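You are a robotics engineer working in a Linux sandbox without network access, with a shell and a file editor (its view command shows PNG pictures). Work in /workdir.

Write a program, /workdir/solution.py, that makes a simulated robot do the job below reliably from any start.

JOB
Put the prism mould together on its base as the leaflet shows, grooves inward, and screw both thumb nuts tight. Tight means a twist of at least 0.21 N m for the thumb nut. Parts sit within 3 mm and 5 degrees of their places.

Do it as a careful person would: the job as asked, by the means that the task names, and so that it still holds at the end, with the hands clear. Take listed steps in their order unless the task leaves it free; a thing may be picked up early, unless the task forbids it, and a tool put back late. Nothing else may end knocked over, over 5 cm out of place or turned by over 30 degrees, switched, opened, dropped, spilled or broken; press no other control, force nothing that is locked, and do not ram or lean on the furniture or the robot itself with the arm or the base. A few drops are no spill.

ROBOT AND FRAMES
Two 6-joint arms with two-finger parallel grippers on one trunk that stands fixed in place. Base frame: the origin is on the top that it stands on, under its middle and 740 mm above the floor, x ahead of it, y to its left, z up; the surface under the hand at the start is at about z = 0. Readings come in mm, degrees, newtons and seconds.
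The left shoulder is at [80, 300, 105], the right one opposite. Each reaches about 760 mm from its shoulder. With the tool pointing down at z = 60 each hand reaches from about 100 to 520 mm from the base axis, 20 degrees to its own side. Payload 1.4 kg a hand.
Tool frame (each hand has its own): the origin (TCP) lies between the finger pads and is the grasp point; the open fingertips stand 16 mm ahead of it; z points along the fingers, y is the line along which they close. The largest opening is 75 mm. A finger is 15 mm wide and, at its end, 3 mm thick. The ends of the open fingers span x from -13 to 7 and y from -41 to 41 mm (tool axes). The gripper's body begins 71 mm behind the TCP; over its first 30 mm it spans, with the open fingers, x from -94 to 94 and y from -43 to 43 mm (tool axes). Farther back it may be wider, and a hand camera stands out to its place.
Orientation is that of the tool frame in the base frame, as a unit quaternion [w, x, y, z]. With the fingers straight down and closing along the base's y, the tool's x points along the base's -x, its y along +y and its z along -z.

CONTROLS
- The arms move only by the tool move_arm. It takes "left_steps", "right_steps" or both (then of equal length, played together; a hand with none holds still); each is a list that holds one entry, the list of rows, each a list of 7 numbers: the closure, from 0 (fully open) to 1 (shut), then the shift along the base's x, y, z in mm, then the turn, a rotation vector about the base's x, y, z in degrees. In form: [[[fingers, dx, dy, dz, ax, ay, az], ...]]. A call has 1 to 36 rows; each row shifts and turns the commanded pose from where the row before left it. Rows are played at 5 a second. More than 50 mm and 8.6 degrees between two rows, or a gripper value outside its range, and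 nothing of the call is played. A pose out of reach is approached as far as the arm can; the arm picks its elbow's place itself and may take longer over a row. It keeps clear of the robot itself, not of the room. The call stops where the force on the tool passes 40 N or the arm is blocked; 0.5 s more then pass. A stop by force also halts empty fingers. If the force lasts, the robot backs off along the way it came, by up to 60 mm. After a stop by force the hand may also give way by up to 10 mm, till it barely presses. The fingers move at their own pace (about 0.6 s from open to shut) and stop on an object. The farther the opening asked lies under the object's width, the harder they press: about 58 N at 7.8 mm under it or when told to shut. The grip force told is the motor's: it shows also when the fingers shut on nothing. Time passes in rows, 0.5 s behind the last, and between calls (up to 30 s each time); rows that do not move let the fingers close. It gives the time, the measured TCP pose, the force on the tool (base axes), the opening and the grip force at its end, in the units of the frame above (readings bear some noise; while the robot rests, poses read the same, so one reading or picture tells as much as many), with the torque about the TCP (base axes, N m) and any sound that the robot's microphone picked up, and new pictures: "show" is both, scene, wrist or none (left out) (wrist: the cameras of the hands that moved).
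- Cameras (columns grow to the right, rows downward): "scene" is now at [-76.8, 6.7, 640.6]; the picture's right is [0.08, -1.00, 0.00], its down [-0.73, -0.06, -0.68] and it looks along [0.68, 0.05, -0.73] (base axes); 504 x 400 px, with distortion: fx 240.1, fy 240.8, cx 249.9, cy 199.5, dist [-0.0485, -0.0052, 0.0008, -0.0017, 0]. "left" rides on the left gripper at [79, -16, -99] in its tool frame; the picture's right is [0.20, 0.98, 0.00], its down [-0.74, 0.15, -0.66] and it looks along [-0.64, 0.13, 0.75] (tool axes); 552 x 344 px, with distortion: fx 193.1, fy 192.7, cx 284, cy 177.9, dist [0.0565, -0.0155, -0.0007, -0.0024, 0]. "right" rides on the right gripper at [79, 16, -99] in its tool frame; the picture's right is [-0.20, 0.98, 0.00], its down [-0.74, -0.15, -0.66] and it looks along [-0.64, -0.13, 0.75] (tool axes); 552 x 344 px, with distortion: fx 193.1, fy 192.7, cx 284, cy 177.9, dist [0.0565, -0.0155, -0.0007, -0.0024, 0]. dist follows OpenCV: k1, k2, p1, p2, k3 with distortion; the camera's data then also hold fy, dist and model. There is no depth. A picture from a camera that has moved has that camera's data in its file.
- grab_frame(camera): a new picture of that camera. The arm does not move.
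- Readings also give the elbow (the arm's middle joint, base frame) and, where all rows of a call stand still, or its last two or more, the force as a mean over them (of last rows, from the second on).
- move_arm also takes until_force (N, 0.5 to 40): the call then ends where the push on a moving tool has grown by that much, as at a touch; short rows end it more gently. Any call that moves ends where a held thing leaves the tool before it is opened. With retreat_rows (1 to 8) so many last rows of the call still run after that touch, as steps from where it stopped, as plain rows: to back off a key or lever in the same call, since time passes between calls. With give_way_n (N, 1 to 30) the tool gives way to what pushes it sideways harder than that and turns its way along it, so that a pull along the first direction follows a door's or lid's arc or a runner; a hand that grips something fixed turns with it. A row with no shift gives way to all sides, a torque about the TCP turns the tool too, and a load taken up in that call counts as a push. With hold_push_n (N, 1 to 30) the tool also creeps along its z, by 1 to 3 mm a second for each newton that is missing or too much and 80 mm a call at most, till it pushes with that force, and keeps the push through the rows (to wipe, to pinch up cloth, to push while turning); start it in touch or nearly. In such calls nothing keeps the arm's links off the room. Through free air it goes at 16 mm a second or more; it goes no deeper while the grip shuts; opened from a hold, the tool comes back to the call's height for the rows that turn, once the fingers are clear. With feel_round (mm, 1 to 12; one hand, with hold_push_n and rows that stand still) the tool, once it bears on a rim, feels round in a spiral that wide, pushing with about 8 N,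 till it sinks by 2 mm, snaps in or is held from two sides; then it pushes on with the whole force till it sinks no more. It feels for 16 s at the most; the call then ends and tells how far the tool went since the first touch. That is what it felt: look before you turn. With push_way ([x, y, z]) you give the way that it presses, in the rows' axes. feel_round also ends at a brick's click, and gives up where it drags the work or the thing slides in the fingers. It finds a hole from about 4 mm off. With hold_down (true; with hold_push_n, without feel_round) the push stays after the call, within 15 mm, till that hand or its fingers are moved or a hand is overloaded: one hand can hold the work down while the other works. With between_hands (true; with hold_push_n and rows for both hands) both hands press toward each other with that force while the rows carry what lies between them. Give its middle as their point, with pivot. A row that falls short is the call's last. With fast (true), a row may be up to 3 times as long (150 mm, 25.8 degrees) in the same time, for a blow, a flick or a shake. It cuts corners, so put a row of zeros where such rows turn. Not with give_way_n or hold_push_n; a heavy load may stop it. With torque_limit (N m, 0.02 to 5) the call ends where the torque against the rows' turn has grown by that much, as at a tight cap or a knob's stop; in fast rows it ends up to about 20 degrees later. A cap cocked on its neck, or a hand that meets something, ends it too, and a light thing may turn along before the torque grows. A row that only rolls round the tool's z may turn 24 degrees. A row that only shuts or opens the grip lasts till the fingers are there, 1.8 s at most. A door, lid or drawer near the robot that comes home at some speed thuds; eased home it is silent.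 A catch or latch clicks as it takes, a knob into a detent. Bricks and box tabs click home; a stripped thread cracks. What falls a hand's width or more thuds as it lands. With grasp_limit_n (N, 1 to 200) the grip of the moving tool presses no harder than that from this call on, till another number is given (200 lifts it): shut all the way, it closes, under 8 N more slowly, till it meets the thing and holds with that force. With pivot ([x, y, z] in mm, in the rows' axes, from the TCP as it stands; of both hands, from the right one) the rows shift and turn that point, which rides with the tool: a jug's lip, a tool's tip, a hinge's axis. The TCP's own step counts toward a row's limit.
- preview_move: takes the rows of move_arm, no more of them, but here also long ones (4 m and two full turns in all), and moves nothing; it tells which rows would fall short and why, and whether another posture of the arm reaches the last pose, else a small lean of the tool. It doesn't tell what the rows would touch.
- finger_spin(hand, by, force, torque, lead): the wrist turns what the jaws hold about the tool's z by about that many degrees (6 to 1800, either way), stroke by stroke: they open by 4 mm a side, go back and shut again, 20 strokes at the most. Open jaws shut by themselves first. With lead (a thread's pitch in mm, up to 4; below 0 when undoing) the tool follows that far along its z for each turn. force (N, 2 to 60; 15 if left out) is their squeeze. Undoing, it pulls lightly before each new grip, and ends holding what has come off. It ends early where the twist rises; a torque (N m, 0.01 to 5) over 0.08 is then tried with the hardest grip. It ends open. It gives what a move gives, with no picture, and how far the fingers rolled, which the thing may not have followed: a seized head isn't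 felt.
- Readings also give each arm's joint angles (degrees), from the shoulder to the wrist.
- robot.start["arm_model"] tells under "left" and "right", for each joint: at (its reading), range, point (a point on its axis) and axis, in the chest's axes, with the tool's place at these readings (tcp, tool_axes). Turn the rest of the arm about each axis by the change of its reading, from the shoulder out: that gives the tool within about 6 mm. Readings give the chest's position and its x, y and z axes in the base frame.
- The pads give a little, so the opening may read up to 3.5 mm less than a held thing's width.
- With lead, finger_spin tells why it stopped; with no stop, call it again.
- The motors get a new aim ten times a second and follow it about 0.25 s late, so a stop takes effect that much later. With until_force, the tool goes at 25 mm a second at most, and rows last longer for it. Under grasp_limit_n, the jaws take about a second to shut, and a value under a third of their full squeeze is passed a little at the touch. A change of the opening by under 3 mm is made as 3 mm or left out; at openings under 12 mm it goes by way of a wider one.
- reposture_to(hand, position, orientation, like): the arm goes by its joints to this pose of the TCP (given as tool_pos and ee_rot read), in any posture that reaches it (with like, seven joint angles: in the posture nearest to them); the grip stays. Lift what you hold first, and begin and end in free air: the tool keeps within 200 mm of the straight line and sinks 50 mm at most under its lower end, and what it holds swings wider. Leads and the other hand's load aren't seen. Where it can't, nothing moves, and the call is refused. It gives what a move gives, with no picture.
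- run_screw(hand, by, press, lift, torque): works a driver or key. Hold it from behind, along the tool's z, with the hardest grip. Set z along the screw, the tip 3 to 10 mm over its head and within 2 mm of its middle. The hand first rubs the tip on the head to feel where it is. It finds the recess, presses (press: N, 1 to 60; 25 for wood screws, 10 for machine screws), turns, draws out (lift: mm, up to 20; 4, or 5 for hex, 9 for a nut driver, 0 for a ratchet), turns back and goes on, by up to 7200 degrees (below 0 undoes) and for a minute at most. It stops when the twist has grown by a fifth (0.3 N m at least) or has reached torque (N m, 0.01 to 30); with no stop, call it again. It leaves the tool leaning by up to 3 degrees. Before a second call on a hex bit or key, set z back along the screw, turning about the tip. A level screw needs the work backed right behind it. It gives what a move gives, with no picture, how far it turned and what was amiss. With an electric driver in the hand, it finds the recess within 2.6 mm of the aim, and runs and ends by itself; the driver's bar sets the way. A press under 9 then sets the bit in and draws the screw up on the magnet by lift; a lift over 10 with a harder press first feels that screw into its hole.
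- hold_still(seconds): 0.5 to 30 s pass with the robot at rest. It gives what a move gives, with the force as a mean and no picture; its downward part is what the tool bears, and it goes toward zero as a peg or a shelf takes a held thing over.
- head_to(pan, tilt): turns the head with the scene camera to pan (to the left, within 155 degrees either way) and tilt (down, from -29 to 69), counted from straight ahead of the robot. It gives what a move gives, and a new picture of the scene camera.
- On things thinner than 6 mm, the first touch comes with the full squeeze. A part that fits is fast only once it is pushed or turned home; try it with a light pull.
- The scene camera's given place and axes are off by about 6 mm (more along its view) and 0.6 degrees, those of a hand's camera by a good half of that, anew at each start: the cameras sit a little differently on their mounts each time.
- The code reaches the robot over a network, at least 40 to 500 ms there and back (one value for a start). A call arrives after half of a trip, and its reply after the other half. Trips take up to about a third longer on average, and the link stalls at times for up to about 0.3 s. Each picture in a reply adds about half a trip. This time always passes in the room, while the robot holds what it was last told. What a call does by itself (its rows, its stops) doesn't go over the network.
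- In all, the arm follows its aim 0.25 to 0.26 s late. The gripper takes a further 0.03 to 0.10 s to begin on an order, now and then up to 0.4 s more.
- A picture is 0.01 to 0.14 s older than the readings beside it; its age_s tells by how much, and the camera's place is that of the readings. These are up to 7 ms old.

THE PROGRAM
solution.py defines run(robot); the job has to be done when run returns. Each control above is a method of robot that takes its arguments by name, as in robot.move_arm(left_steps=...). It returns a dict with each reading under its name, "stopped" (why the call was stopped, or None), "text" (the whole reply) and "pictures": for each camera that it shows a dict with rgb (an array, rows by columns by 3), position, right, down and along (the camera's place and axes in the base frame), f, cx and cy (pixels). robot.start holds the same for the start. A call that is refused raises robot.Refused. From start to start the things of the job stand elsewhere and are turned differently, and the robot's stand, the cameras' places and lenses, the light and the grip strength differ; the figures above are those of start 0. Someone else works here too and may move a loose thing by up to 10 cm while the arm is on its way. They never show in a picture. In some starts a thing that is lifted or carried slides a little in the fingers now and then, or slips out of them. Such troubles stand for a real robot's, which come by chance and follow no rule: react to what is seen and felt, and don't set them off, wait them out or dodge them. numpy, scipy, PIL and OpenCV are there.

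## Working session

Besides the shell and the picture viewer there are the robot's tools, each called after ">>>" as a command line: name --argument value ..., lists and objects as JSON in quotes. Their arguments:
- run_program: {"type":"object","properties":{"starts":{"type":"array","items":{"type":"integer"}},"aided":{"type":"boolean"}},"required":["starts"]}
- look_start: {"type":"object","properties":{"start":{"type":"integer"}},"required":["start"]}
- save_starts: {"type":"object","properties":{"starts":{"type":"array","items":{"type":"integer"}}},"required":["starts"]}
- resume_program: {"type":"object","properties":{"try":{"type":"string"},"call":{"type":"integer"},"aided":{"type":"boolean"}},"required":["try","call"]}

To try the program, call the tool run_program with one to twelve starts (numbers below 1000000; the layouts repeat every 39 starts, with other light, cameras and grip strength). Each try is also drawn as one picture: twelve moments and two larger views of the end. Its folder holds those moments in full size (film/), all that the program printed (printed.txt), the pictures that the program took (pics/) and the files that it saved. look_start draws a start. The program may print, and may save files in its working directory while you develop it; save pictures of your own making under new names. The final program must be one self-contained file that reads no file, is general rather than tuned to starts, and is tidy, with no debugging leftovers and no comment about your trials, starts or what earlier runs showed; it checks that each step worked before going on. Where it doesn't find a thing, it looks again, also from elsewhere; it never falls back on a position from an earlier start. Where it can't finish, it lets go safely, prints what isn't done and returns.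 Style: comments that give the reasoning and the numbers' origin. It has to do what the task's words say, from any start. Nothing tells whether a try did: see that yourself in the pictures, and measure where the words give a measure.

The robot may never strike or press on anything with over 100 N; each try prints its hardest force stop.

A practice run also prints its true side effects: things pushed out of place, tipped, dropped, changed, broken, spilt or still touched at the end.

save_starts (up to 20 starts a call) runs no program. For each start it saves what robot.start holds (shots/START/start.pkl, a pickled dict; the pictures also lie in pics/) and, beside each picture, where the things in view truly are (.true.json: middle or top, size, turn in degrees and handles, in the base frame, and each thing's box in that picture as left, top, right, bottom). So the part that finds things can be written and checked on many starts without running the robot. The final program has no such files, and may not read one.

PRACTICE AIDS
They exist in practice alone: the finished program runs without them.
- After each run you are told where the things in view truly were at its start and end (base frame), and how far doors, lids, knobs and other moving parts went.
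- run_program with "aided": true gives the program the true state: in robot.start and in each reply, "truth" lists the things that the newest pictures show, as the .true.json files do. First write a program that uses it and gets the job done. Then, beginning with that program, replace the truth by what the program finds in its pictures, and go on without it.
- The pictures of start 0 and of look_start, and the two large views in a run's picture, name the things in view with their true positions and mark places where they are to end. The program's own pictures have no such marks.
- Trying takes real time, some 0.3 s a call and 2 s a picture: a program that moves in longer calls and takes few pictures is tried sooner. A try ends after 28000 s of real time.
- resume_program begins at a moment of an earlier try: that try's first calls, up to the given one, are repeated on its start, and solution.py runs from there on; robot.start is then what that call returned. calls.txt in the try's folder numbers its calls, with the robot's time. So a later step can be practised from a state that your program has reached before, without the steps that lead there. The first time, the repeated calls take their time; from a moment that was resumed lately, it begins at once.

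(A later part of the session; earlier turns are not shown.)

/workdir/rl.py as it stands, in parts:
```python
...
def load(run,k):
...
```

```bash
cd /workdir; cat src/d_arm.py
```

```text
# ---------------------------------------------------------------------------- the arms

JOINTS = [0, 1, 3, 4, 5, 6]     # the third of the seven joint readings is a dummy
SHOULDER, ELBOW, WRIST = 1, 2, 3        # pitch joints; the wrist's limit bounds the reach with fingers down
NO_LOAD = np.zeros(3), 0.0      # centre in tool axes, weight in newtons


class Arm:
    """One arm: where its tool truly is, and how to get it to a true pose in spite of its friction."""

    # Per joint, from comparing readings with pictures of the base.
    OFFSET = (0.8, 0.8, 1.2, 3.0, 3.0, 2.5)             # spread of the constant reading errors
    WANDER = np.array([0.05, 0.06, 0.08, 0.12, 0.12, 0.12])      # the part that changes with posture
    FLEX = np.array([0.47, 0.08, 0.02, 0.11, 0.08, 0.11])        # share of its lag that the reading doesn't show
    FRICTION = (0.55, 1.3, 1.1, 0.8, 0.85, 0.65)        # how far a moving joint trails its aim
    STICTION = np.array([0.15, 0.5, 0.4, 0.4, 0.25, 0.2])       # a shorter step may not break it loose
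    COMPLIANCE = np.array([0.7, 0.7, 0.65, 7, 7.5, 7])  # degrees that it yields to a load of 1 N m

    def __init__(self, robot, name, belief):
        self.robot, self.name, self.belief = robot, name, belief
        start = robot.start
        model, chest = start['arm_model'][name], np.array(start['chest position'])
        self.home, self.range = np.array(model['at'])[JOINTS], np.array(model['range'])[JOINTS]
        self.points, self.axes = np.array(model['point'])[JOINTS] + chest, np.array(model['axis'])[JOINTS]
        self.axes /= norm(self.axes, axis=1, keepdims=True)
        self.home_pose = pose(np.array(model['tcp']) + chest, turn(turn_vector(np.array(model['tool_axes']).T)))
        self.side = np.sign(self.points[0, 1])
        self.clockwise = np.sign(self.axes[5] @ self.home_pose[:3, 2])      # the sense of the last joint

        self.offset, self.shift = belief.add(self.OFFSET), belief.add((10, 10, 8))
        self.sag, self.flex = belief.add((0.4, 0.4, 0.4)), belief.add((0.05, 0.02, 0.02, 0.03, 0.03, 0.03))
        self.wander = belief.add(self.WANDER)

        self.reading = self.aim = self.read_joints(start)
        self.joints, self.lag = self.reading, np.zeros(6)
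        self.opening, self.closure = start[name + '_grip_width'], 0.0
        self.held, self.load, self.idle_twist = None, NO_LOAD, 0.1
        # A joint rests anywhere in a band about its aim. Its middle and half width are learnt on the way.
        self.band = np.c_[np.zeros(6), self.FRICTION]
        self.band_doubt = np.tile(np.diag([0.2 ** 2, 0.2 ** 2]), (6, 1, 1))

        mount = inv(self.read_pose(start)) @ camera_pose(start['pictures'][name])
        self.camera = Thing(belief, 'camera', mount, (3.3, 2.2, 3.3, 0.3, 0.3, 0.3), self)
        self.fingers = Thing(belief, 'fingers', np.eye(4), np.zeros(6), self, finger_shape(np.sign(mount[1, 3])))

    # ---- kinematics

    def forward(self, q):
        """Tool poses for a stack of joint angles, and their Jacobians at the tool."""
        q = np.atleast_2d(q)
        R, p = np.tile(np.eye(3), (len(q), 1, 1)), np.zeros((len(q), 3))
        points, axes = [], []
        for point, axis, angle in zip(self.points, self.axes, (q - self.home).T):
            points.append(R @ point + p)
            axes.append(R @ axis)
            R = R @ turn(np.outer(angle, axis))
            p = points[-1] - R @ point
        T = np.tile(np.eye(4), (len(q), 1, 1))
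        T[:, :3, :3], T[:, :3, 3] = R @ self.home_pose[:3, :3], R @ self.home_pose[:3, 3] + p
        axes, levers = np.stack(axes, 2), T[:, :3, 3:] - np.stack(points, 2)
        return T, np.concatenate([np.cross(axes, levers, axis=1) * RAD, axes], 1)

    def guess(self, goals):
        """Rough joint angles with the elbow up and the wrist not flipped, as the arm stands at the start."""
        wrist = goals[:, :3, 3] - 165 * goals[:, :3, 2] - self.points[0]     # the last two axes meet 165 mm behind the tool
        pan = np.arctan2(wrist[:, 1], wrist[:, 0]) / RAD
        rest = turn(np.outer(-pan, UP)) @ goals[:, :3, :3] @ self.home_pose[:3, :3].T
        q = np.tile(self.home, (len(goals), 1))
        q[:, 0] += pan * self.axes[0, 2]
        q[:, 3:] += Rotation.from_matrix(rest).as_euler('YXZ', degrees=True) * self.axes[(3, 4, 5), (1, 0, 2)]
        return q

    def inverse(self, goals, lean=False):
        """Joint angles for a stack of poses. With `lean`, the tool tilts where the wrist would hit its limit."""
        q = self.guess(goals)
        for _ in range(40):
            T, J = self.forward(q)
            error = np.c_[goals[:, :3, 3] - T[:, :3, 3], turn_vector(goals[:, :3, :3] @ T[:, :3, :3].transpose(0, 2, 1))]
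            step = np.linalg.solve(J, error[..., None])[..., 0]
            if lean:
                way = np.linalg.solve(J, np.c_[np.zeros((len(q), 3)), J[:, 3:, WRIST]][..., None])[..., 0]
                excess = q[:, WRIST] + step[:, WRIST] - self.limits()[WRIST, 1] - self.errors(self.belief.x, q)[:, WRIST] + 0.5
                step -= way * (np.maximum(excess, 0) / way[:, WRIST])[:, None]
            q += step * np.minimum(1, 15 / (np.abs(step).max(1, keepdims=True) + 1e-9))
            if np.abs(step).max() < 2e-3:
                break
        return q

    def limits(self):
        """The robot refuses aims within 2 degrees of a limit, and the aim runs ahead by the friction.

        The elbow stays bent by 30 degrees: nearer to straight, a millimetre of reach takes degrees of turn.
        """
        limits = self.range + (3.8, -3.8)
        limits[ELBOW, 0] = 30
        return limits

    def weight_levers(self, q):
        """Lever of the hand's weight about the three pitch joints, in units of 300 mm."""
        return self.forward(q)[1][:, 2, 1:4] / (300 * RAD)

    def errors(self, x, q):
        """True joint angles minus `joints`, for a stack of postures."""
        errors = np.tile(x[self.offset] + x[self.wander] + x[self.flex] * self.lag, (len(np.atleast_2d(q)), 1))
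        errors[:, 1:4] += x[self.sag] * self.weight_levers(q)
        return errors

    def frame(self, x):
        """The tool's true pose for state x, and how that moves with x (see Thing.frame)."""
        (T,), (J,) = self.forward(self.joints + self.errors(x, self.joints))
        T[:3, 3] += x[self.shift]
        J, G = twist_map(T[:3, 3]) @ J, np.zeros((6, len(x)))
        G[:, self.offset] = G[:, self.wander] = J
        G[:, self.flex], G[:, self.sag] = J * self.lag, J[:, 1:4] * self.weight_levers(self.joints)
        G[:3, self.shift] = np.eye(3)
        return T, G

    @property
    def pose(self):
        return self.frame(self.belief.x)[0]

    def joints_for(self, poses, lean=False):
        """The values of `joints` that put the tool truly at these poses."""
        x = self.belief.x
        q = self.inverse(pose(-x[self.shift]) @ np.array(poses), lean)
        q[:, 5] = (q[:, 5] + 180) % 360 - 180
        return q - self.errors(x, q)

    def poses_at(self, q):
        return pose(self.belief.x[self.shift]) @ self.forward(q + self.errors(self.belief.x, q))[0]

    def fold_gap(self, q):
        """For a stack of postures, the room between hand and upper arm.

        The robot keeps the camera about 68 mm, and the gripper's body 110 mm, from that link's middle line.
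        """
        pan, pitch = (turn(np.outer(q[:, j] - self.home[j], self.axes[j])) for j in (0, SHOULDER))
        shoulder = self.points[0] + pan @ (self.points[SHOULDER] - self.points[0])
        link, T, gaps = pan @ pitch @ (self.points[ELBOW] - self.points[SHOULDER]), self.forward(q)[0], []
        for point, least in ((self.camera.local[:3, 3], 68), ((0, 0, -85), 110)):
            away = T[:, :3, :3] @ point + T[:, :3, 3] - shoulder
            share = ((away * link).sum(1) / (link ** 2).sum(1)).clip(0, 1)
            gaps.append(norm(away - share[:, None] * link, axis=1) - least)
        return np.minimum(*gaps)

    def room(self, poses):
        """For each pose, about how many degrees the nearest joint has left to turn (negative: out of reach)."""
        q, limits = self.joints_for(poses), self.limits()
        room = np.c_[q - limits[:, 0], limits[:, 1] - q, self.fold_gap(q) / 3].min(1)
        return np.where(norm((self.poses_at(q) - poses)[:, :3, 3], axis=1) < 1, room, -99)

    # ---- readings

    def read_pose(self, reply):
        w, *xyz = reply[self.name + '_ee_rot']
        return pose(reply[self.name + '_tool_pos'], Rotation.from_quat([*xyz, w]).as_matrix())

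    def read_joints(self, reply):
        """Joint readings come in steps of 0.1 degrees, 0.7 mm at the tool; the pose reading refines them."""
        q = np.array(reply[self.name + '_joint angles'])[JOINTS]
        (T,), (J,) = self.forward(q)
        return q + np.linalg.solve(J.T @ J + np.eye(6), J.T @ step_between(T, self.read_pose(reply)))

    def take_in(self, reply):
        self.reply, self.opening = reply, reply[self.name + '_grip_width']
        self.reading = self.read_joints(reply)
        lag = self.reading - self.aim
        joints = self.reading + self.FLEX * lag
        keep = np.exp(-norm(joints - self.joints) / 50)
        jolt = np.hypot(0.01, 0.06 * np.minimum(np.abs(lag - self.lag), 1))
        self.belief.loosen(self.wander, np.hypot(self.WANDER * np.sqrt(1 - keep ** 2), jolt), keep)
        self.band_doubt += np.diag([0.02 ** 2 + (1 - keep) * 0.15 ** 2, 0.01 ** 2 + (1 - keep) * 0.07 ** 2])
        self.joints, self.lag = joints, lag

    def middle(self, q):
        """For a stack of postures, how far from them the aim must lie to carry the load and push no way."""
        T, J = self.forward(q)
        centre, weight = self.load
        lift = J[:, 2] / RAD + np.cross(J[:, 3:].transpose(0, 2, 1), (T[:, :3, :3] @ centre)[:, None])[..., 2]
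        return self.band[:, 0] + self.COMPLIANCE * weight * lift / 1000

    def learn_band(self, heading, shortfall):
        """A joint that has just moved freely has stopped at the trailing edge of its band."""
        for j in np.flatnonzero(heading):
            h, P = np.array([1, heading[j]]), self.band_doubt[j]
            gain = P @ h / (h @ P @ h + 0.13 ** 2)
            self.band[j] += gain * np.clip(shortfall[j], -0.7, 0.7)
            self.band_doubt[j] = P - np.outer(gain, h @ P)

    # ---- moving

    def send(self, aims, rest=1, **options):
        """Plays joint aims as rows of move_arm. Gives False if a torque limit or the arm's reach cut that short."""
        poses, rows = self.forward(np.array([self.aim, *aims]))[0], []
        for a, b in zip(poses, poses[1:]):
            step = step_between(a, b)
            n = int(max(norm(step[:3]) / 48, norm(step[3:]) / 8.3)) + 1      # a row may be 50 mm, 8.6 degrees
            rows += [[self.closure, *(step / n).tolist()]] * n
        rows += [[self.closure, 0, 0, 0, 0, 0, 0]] * rest
        for i in range(0, len(rows), 36):
            reply = self.robot.move_arm(**{self.name + '_steps': [rows[i:i + 36]]}, **options)
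            stop = reply['stopped']
            if stop or 'out of reach' in reply['text']:
                print('STOP', self.name, stop, reply[self.name + '_torque'], reply[self.name + '_joint angles'])
                self.find_aim(reply)
                if stop and not ('torque_limit' in options and 'torque' in stop):
                    raise Trouble(stop)
                return False
        self.aim = aims[-1] if len(aims) else self.aim
        self.take_in(reply)
        return True

    def find_aim(self, reply):
        """After a stop the robot's aim isn't known, so it is set anew to where the arm stands."""
        self.aim = (self.read_joints(reply) + self.band[:, 0]).clip(*(self.range + (2.5, -2.5)).T)
        T = self.forward(self.aim)[0][0]
        *xyz, w = Rotation.from_matrix(T[:3, :3]).as_quat().tolist()
        try:
            reply = self.robot.reposture_to(hand=self.name, position=T[:3, 3].tolist(), orientation=[w, *xyz],
                                            like=reply[self.name + '_joint angles'])
        except self.robot.Refused:      # the robot then aims at where it was stopped
            self.aim = self.read_joints(reply)
        self.take_in(reply)

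    def follow(self, path, free=True, **options):
        """Leads the joints along `path`, aiming ahead of each by its friction.

        A joint left at the edge of its band slips on later, so in `free` air the aim ends in the middle.
        """
        start = at = turned_at = self.joints
        heading, aims = np.zeros(6), []
        for q, middle in zip(path, self.middle(np.array(path))):
            way = np.where(np.abs(q - at) > 0.02, np.sign(q - at), 0)
            turned_at = np.where(way * heading < 0, at, turned_at)
            heading, at = np.where(way, way, heading), np.where(way, q, at)
            aims.append(at + middle + heading * self.band[:, 1])
        aims += [aims[-1]] + [at + middle] * free
        done = self.send(np.clip(aims, *(self.range + (2.2, -2.2)).T), rest=0, **options)
        if not done and norm((self.forward(at)[0] - self.forward(self.joints)[0])[0, :3, 3]) > 15:
            raise Trouble('a pose is out of reach')
        if done and free:
            moved = np.abs(at - turned_at) > np.where(turned_at == start, self.STICTION, 0.45)
            self.learn_band(heading * moved, at - self.joints)
        self.last = at - start, at - self.joints
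        return done

    def line(self, start, goal, speed):
        """Joint angles along a straight line between two true poses."""
        step = step_between(start, goal)
        return self.joints_for([nudge(start, step * u) for u in easing(max(norm(step[:3]), 4 * norm(step[3:])), speed)], True)

    def swing(self, start, goal, speed):
        """Joint angles between two true poses, each joint turning evenly, so none passes its limit."""
        a, b = self.joints_for([start, goal], True)
        return a + np.outer(easing(np.max(np.abs(b - a) * (6, 6, 6, 4, 4, 4)), speed), b - a)

    def move(self, goal, speed=100.0, free=True):
        return self.follow(self.line(self.pose, goal, speed), free)

    def inch(self, goal, point, reach, hover, tolerance):
        """A short move after which `sink` would take `point` (tool axes) exactly where `goal` puts it.

        Friction makes every joint that is set moving stop about 0.1 degrees off, so only those are
        moved that gain more than they risk. `reach` is how far the load sticks out from the point.
        Gives False, without moving, if that is so within `tolerance` at about `hover` above the goal.
        """
        wanted, J = self.joints_for([goal], True)[0] - self.joints, self.jacobian(point)
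        sideways = (J - np.outer(J[:, SHOULDER], J[2] / J[2, SHOULDER])) * np.c_[[1, 1, 0, 0.5, 0.5, 0.05 + reach * RAD]]
        best, lowest = np.zeros(6), norm(sideways @ wanted) ** 2
        if lowest > tolerance ** 2:
            lowest = np.inf
            for chosen in map(np.array, itertools.product((False, True), repeat=6)):
                if chosen.any() and not chosen[SHOULDER]:
                    step = np.zeros(6)
                    step[chosen] = np.linalg.lstsq(sideways[:, chosen], sideways @ wanted, rcond=None)[0]
                    cost = norm(sideways @ (wanted - step)) ** 2 + norm(sideways * chosen * np.hypot(0.1, 0.04 * step)) ** 2
                    if cost < lowest and step[WRIST] <= max(self.limits()[WRIST, 1] - self.joints[WRIST], 0):
                        best, lowest = step, cost
        too_low = hover - J[2] @ (best - wanted)
        if abs(too_low) > 2:
            best[SHOULDER] = too_low / J[2, SHOULDER]
        if best.any():
            # A step too short to break a joint loose gets a run-up.
            run_up = self.joints - np.sign(best) * 0.5 * (np.abs(best) < self.STICTION)
            self.follow([run_up] * (2 if (run_up != self.joints).any() else 0) + [self.joints + best / 2, self.joints + best])
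        return bool(best.any())

    def sink(self, point, depth):
        """Lowers `point` by the shoulder alone: however that joint sticks and slips, the way is the same."""
        step = np.eye(6)[SHOULDER] * -depth / self.jacobian(point)[2, SHOULDER]
        self.follow(self.joints + np.outer((0.25, 0.5, 0.75, 1), step), free=False)

    def twist(self):
        """The clockwise torque, in N m, that the hand is read to exert about the vertical."""
        return self.reply[self.name + '_torque'][2]

    def jacobian(self, point):
        (T,), (J,) = self.forward(self.joints)
        return np.vstack([J[:3] + np.cross(J[3:].T, T[:3, :3] @ point).T * RAD, J[3:]])

    def picture(self):
        """A picture from the hand's camera, with readings of the same moment."""
        reply = self.robot.move_arm(show='wrist', **{self.name + '_steps': [[[self.closure, 0, 0, 0, 0, 0, 0]]]})
        self.take_in(reply)
        return reply['pictures'][self.name]

    def relax(self):
        """Moves the aim to the middle of the band, so that the arm neither creeps nor pushes."""
        self.send(self.joints + self.middle(self.joints), rest=0)

    def set_opening(self, opening, **options):
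        self.closure = float(np.clip(1 - opening / FULL_OPENING, 0, 1))
        self.send([], rest=2, **options)


def camera_pose(picture):
    return pose(picture['position'], turn(turn_vector(np.c_[picture['right'], picture['down'], picture['along']])))


def easing(length, speed):
    """Shares of a way, one for each row of 0.2 s, that start and end gently."""
    n = int(np.ceil(length / (0.2 * speed) * 1.3 + 0.01))
    u = np.arange(1, n + 1) / n
    return u - 0.5 * np.sin(2 * np.pi * u) / (2 * np.pi)
```

```bash
cd /workdir; ls runs/039_start175/; ls runs/039_start175/pics | sed -n '/^49[0-9]/p;/^5[0-4][0-9]/p' | grep png | tr '\n' ' '; cat dev_stub.py; cat devrun.py
```

```text
calls.txt
film
film.png
pics
printed.txt
solution.py
491_right.png 494_right.png 496_right.png 498_right.png 502_right.png 508_scene.png 510_left.png 513_right.png 515_right.png 516_right.png 518_right.png 520_right.png 522_right.png 530_scene.png 532_left.png 535_right.png 537_right.png 538_right.png 540_right.png 542_right.png 544_right.png import sys; sys.path.insert(0,'/workdir')
import devrun
def run(robot): devrun.go(robot)
"""dev wrapper: logging, truth"""
import main, pickle, time, traceback, re, os, copy, sys, io, builtins
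from main import *
from dv import *
LOG=[None]; OUT=[]
def log(*a):
    s=' '.join(map(str,a)); LOG[0].write(s+'\n'); LOG[0].flush()
    if re.match('Trouble|Not done|Traceback',s): builtins.print('c%d'%JOB[0].robot.n,s[:150] if s[:5]!='Trace' else s[-500:])
main.print=log
class Rec:
    def __init__(s,r): s._r=r; s.start=r.start; s.Refused=r.Refused; s.n=0; s.truth=r.start.get('truth'); s.t=0; s.log=[]
    def __getattr__(s,k):
        f=getattr(s._r,k)
        def g(**kw):
            job=JOB[0]
            if k=='move_arm' and DROP[0] is not None:
                name=[a for a in kw if a.endswith('_steps')][0]; rows=kw[name][0]; arm=getattr(job,name[:-6])
                if arm.held and len(rows)>2:
                    if DROP[0]>=len(rows): DROP[0]-=len(rows)
                    else:
                        n=DROP[0]; DROP[0]=None; c=1-(arm.opening+9)/75
                        rows=(rows[:n]+[[c,*r[1:]] for r in rows[n:n+3]])[:35]+[[c,0,0,0,0,0,0]]
                        f(**{name:[rows]}); s.n+=1; r=f(**{name:[[[1,0,0,0,0,0,0]]*3]}); s.n+=1
                        log('FORCED DROP',arm.held.kind,n)
                        return dict(r,stopped='the held thing left the tool (forced)')
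            r=f(**kw); s.n+=1; s.t=r.get('t',s.t)
            if r.get('truth'): s.truth=r['truth']
            s.log.append((k,kw,{a:b for a,b in r.items() if a!='pictures'}))
            t=[l for l in r['text'].split('\n') if not re.match(r'(t:|left_|right_|chest|head|left joints|right joints|picture|truth|stops so far)',l)]
            if t and k!='grab_frame': log('   TEXT',s.n,k,str(t)[:400])
            return r
        return g
N=[0]; JOB=[None]; DROP=[None]
class P(pickle.Pickler):
    def persistent_id(s,o):
        if isinstance(o,Rec): return 'robot'
        if isinstance(o,Shape):
            for k,v in SHAPES.items():
                if v is o: return k
        if isinstance(o,dict) and 'rgb' in o and 'along' in o: return 'none'
class U(pickle.Unpickler):
    robot=None
    def persistent_load(s,k): return s.robot if k=='robot' else SHAPES.get(k)
def snapshot(job):
    f=io.BytesIO(); P(f).dump(job); return f.getvalue()
def restore(b,robot=None):
    u=U(io.BytesIO(b)); u.robot=robot; return u.load()
_correct=View.correct
def correct(self,groups,*a,**k):
    job=JOB[0]; wanted=[t for g in groups for t in g]
    if job is None: return _correct(self,groups,*a,**k)
    n=N[0]; N[0]+=1; arm=self.camera.parent; ix=lambda t: job.parts.index(t) if t in job.parts else -1
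    pickle.dump(dict(job=snapshot(job),arm=arm and arm.name,ids=[[ix(t) for t in g] for g in groups],jolts={ix(t):j for t,j in dict((a and a[0]) or {}).items()},rgb=cv2.imencode('.png',self.rgb)[1],focal=self.focal,centre=self.centre,dist=self.dist,call=job.robot.n,truth=job.robot.truth),open('looks/%03d.pkl'%n,'wb'))
    pre=self.camera.pose; f=_correct(self,groups,*a,**k); d=step_between(pre,self.camera.pose)
    if wanted:
        self.last=lastfit(self,wanted); cv2.imwrite('looks/%03d.jpg'%n,draw(self,2)[...,::-1],[1,90])
    log('    [%d c%d t%.0f %s] %s | %s'%(n,job.robot.n,job.robot.t,arm.name[0] if arm else 's',d.round(1),' '.join('%s%d:%.2f'%(t.kind[0].upper() if t.parent is arm else t.kind[0],t.marks,t.match) for t in wanted if t.marks>9)))
    return f
View.correct=correct
_persist=Job.persist; K=[0]
def persist(self,action):
    pickle.dump(dict(job=snapshot(self),call=self.robot.n),open('looks/step_%d.pkl'%K[0],'wb')); log('CALL',self.robot.n,'t',self.robot.t,'step',K[0]); K[0]+=1
    _persist(self,action)
    log('   truth',[t for t in truth_things(self.robot.truth or []) if t[0]=='base' or abs(t[2]-60)<150])
Job.persist=persist
def go(robot,body=None,resume=None):
    os.makedirs('looks',exist_ok=True); r=Rec(robot); t0=time.time(); LOG[0]=open('dev.txt','w')
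    try:
        if resume:
            d=pickle.load(open(resume,'rb')); job=restore(d['job'],r); r.n=d['call']
        else: job=Job(r)
        JOB[0]=job; (body or Job.assemble)(job)
    except Exception: log(traceback.format_exc())
    pickle.dump(r.log,open('log.pkl','wb'))
    log('real s',time.time()-t0,'cpu',time.process_time())

def seed(job):
    p=job.robot.start['left_tool_pos']+job.robot.start['right_tool_pos']; return int(sum(abs(a)*10*(i+1) for i,a in enumerate(p)))
```

```bash
cd /workdir; python -c "
import cv2,numpy as np
d='runs/039_start175/pics/'
names=['494_right','496_right','498_right','502_right','515_right','516_right','518_right','520_right','522_right']
ims=[cv2.putText(cv2.imread(d+n+'.png'),n,(5,20),0,0.6,(0,0,255),2) for n in names]
cv2.imwrite('v/f175.png',np.vstack([np.hstack(ims[i:i+3]) for i in (0,3,6)]))
"; cat runs/039_start175/pics/502_right.json; echo; cat runs/039_start175/pics/522_right.json
```

```text
{"position": [161.4, -292.4, 167.0], "right": [0.9104, 0.4035, -0.0909], "down": [0.4052, -0.8259, 0.392], "along": [0.083, -0.3938, -0.9154], "f": 193.1, "cx": 284.0, "cy": 177.9, "fy": 192.7, "dist": [0.0565, -0.0155, -0.0007, -0.0024, 0], "model": "radial", "age_s": 0.127}
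{"position": [227.4, -251.8, 129.4], "right": [0.9066, -0.4151, -0.075], "down": [-0.2755, -0.7175, 0.6398], "along": [-0.3194, -0.5594, -0.7649], "f": 193.1, "cx": 284.0, "cy": 177.9, "fy": 192.7, "dist": [0.0565, -0.0155, -0.0007, -0.0024, 0], "model": "radial", "age_s": 0.097}
```

View /workdir/v/f175.png

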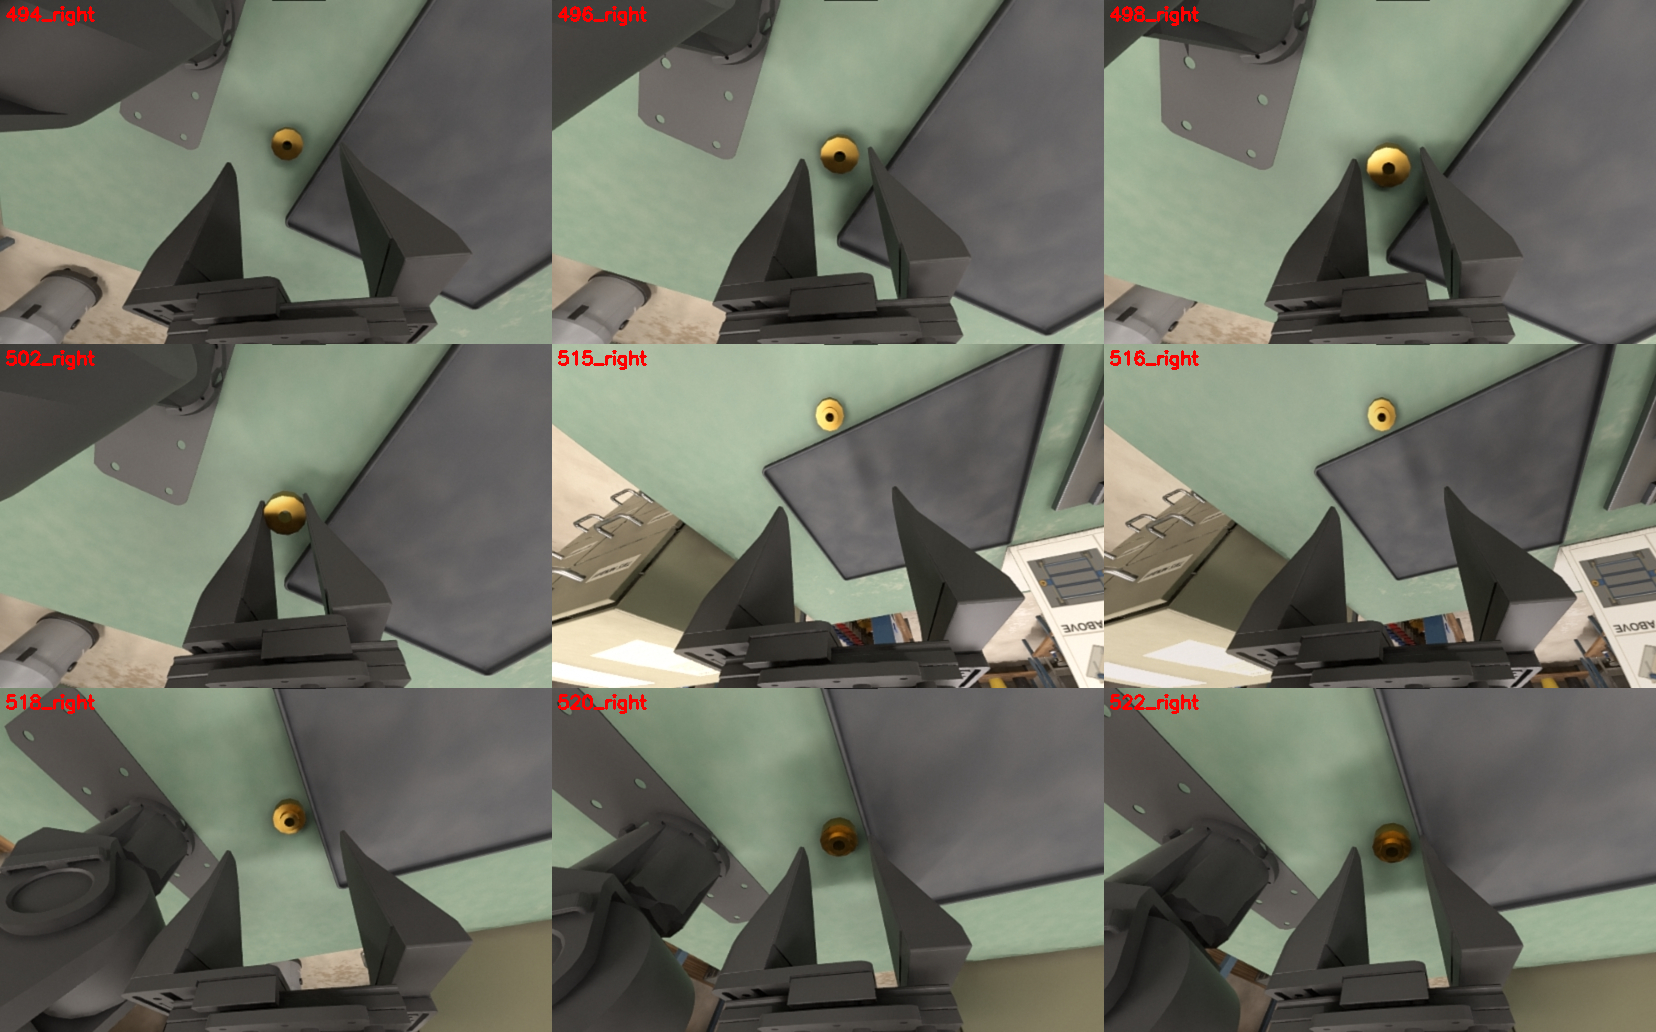

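```bash
cd /workdir; ls runs/039_start175/pics | grep png | sed -n '/^5[3-9][0-9]/p;/^6[0-9][0-9]/p' | tr '\n' ' '; python -c "
import cv2,numpy as np,json,glob
d='runs/039_start175/pics/'
names=[]
for f in sorted(glob.glob(d+'[56]*_right.json')):
    j=json.load(open(f))
    if j['position'][2]<150: names.append(f[len(d):-5]); print(names[-1],j['position'],j['along'])
names=names[1::2][:6] if len(names)>6 else names
ims=[cv2.putText(cv2.imread(d+n+'.png'),n,(5,20),0,0.6,(0,0,255),2) for n in names]
while len(ims)<6: ims.append(ims[0]*0)
cv2.imwrite('v/f175b.png',np.vstack([np.hstack(ims[i:i+3]) for i in (0,3)]))
"
```

```text
530_scene.png 532_left.png 535_right.png 537_right.png 538_right.png 540_right.png 542_right.png 544_right.png 551_scene.png 553_left.png 556_right.png 558_right.png 559_right.png 561_right.png 563_right.png 565_right.png 572_scene.png 574_left.png 577_right.png 579_right.png 580_right.png 582_right.png 584_right.png 586_right.png 593_scene.png 595_left.png 598_right.png 600_right.png 601_right.png 603_right.png 605_right.png 607_right.png 614_scene.png 616_left.png 619_right.png 621_right.png 622_right.png 624_right.png 626_right.png 628_right.png 635_scene.png 637_left.png 640_right.png 642_right.png 643_right.png 520_right [228.1, -252.4, 137.4] [-0.3192, -0.5592, -0.7651]
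522_right [227.4, -251.8, 129.4] [-0.3194, -0.5594, -0.7649]
544_right [160.5, -281.4, 147.6] [0.2017, -0.3256, -0.9237]
561_right [230.6, -217.8, 118.4] [-0.3682, -0.8377, -0.4033]
563_right [233.0, -218.7, 90.6] [-0.3713, -0.8349, -0.4063]
565_right [233.9, -219.3, 83.4] [-0.379, -0.8329, -0.4032]
584_right [229.2, -251.3, 135.4] [-0.3253, -0.5526, -0.7673]
586_right [230.0, -252.0, 129.2] [-0.3228, -0.5522, -0.7686]
607_right [160.5, -281.3, 147.5] [0.2051, -0.3298, -0.9215]
624_right [230.8, -219.2, 117.3] [-0.37, -0.8392, -0.3987]
626_right [234.9, -219.9, 89.1] [-0.3757, -0.8326, -0.407]
628_right [234.7, -220.3, 83.6] [-0.3784, -0.8314, -0.407]
```

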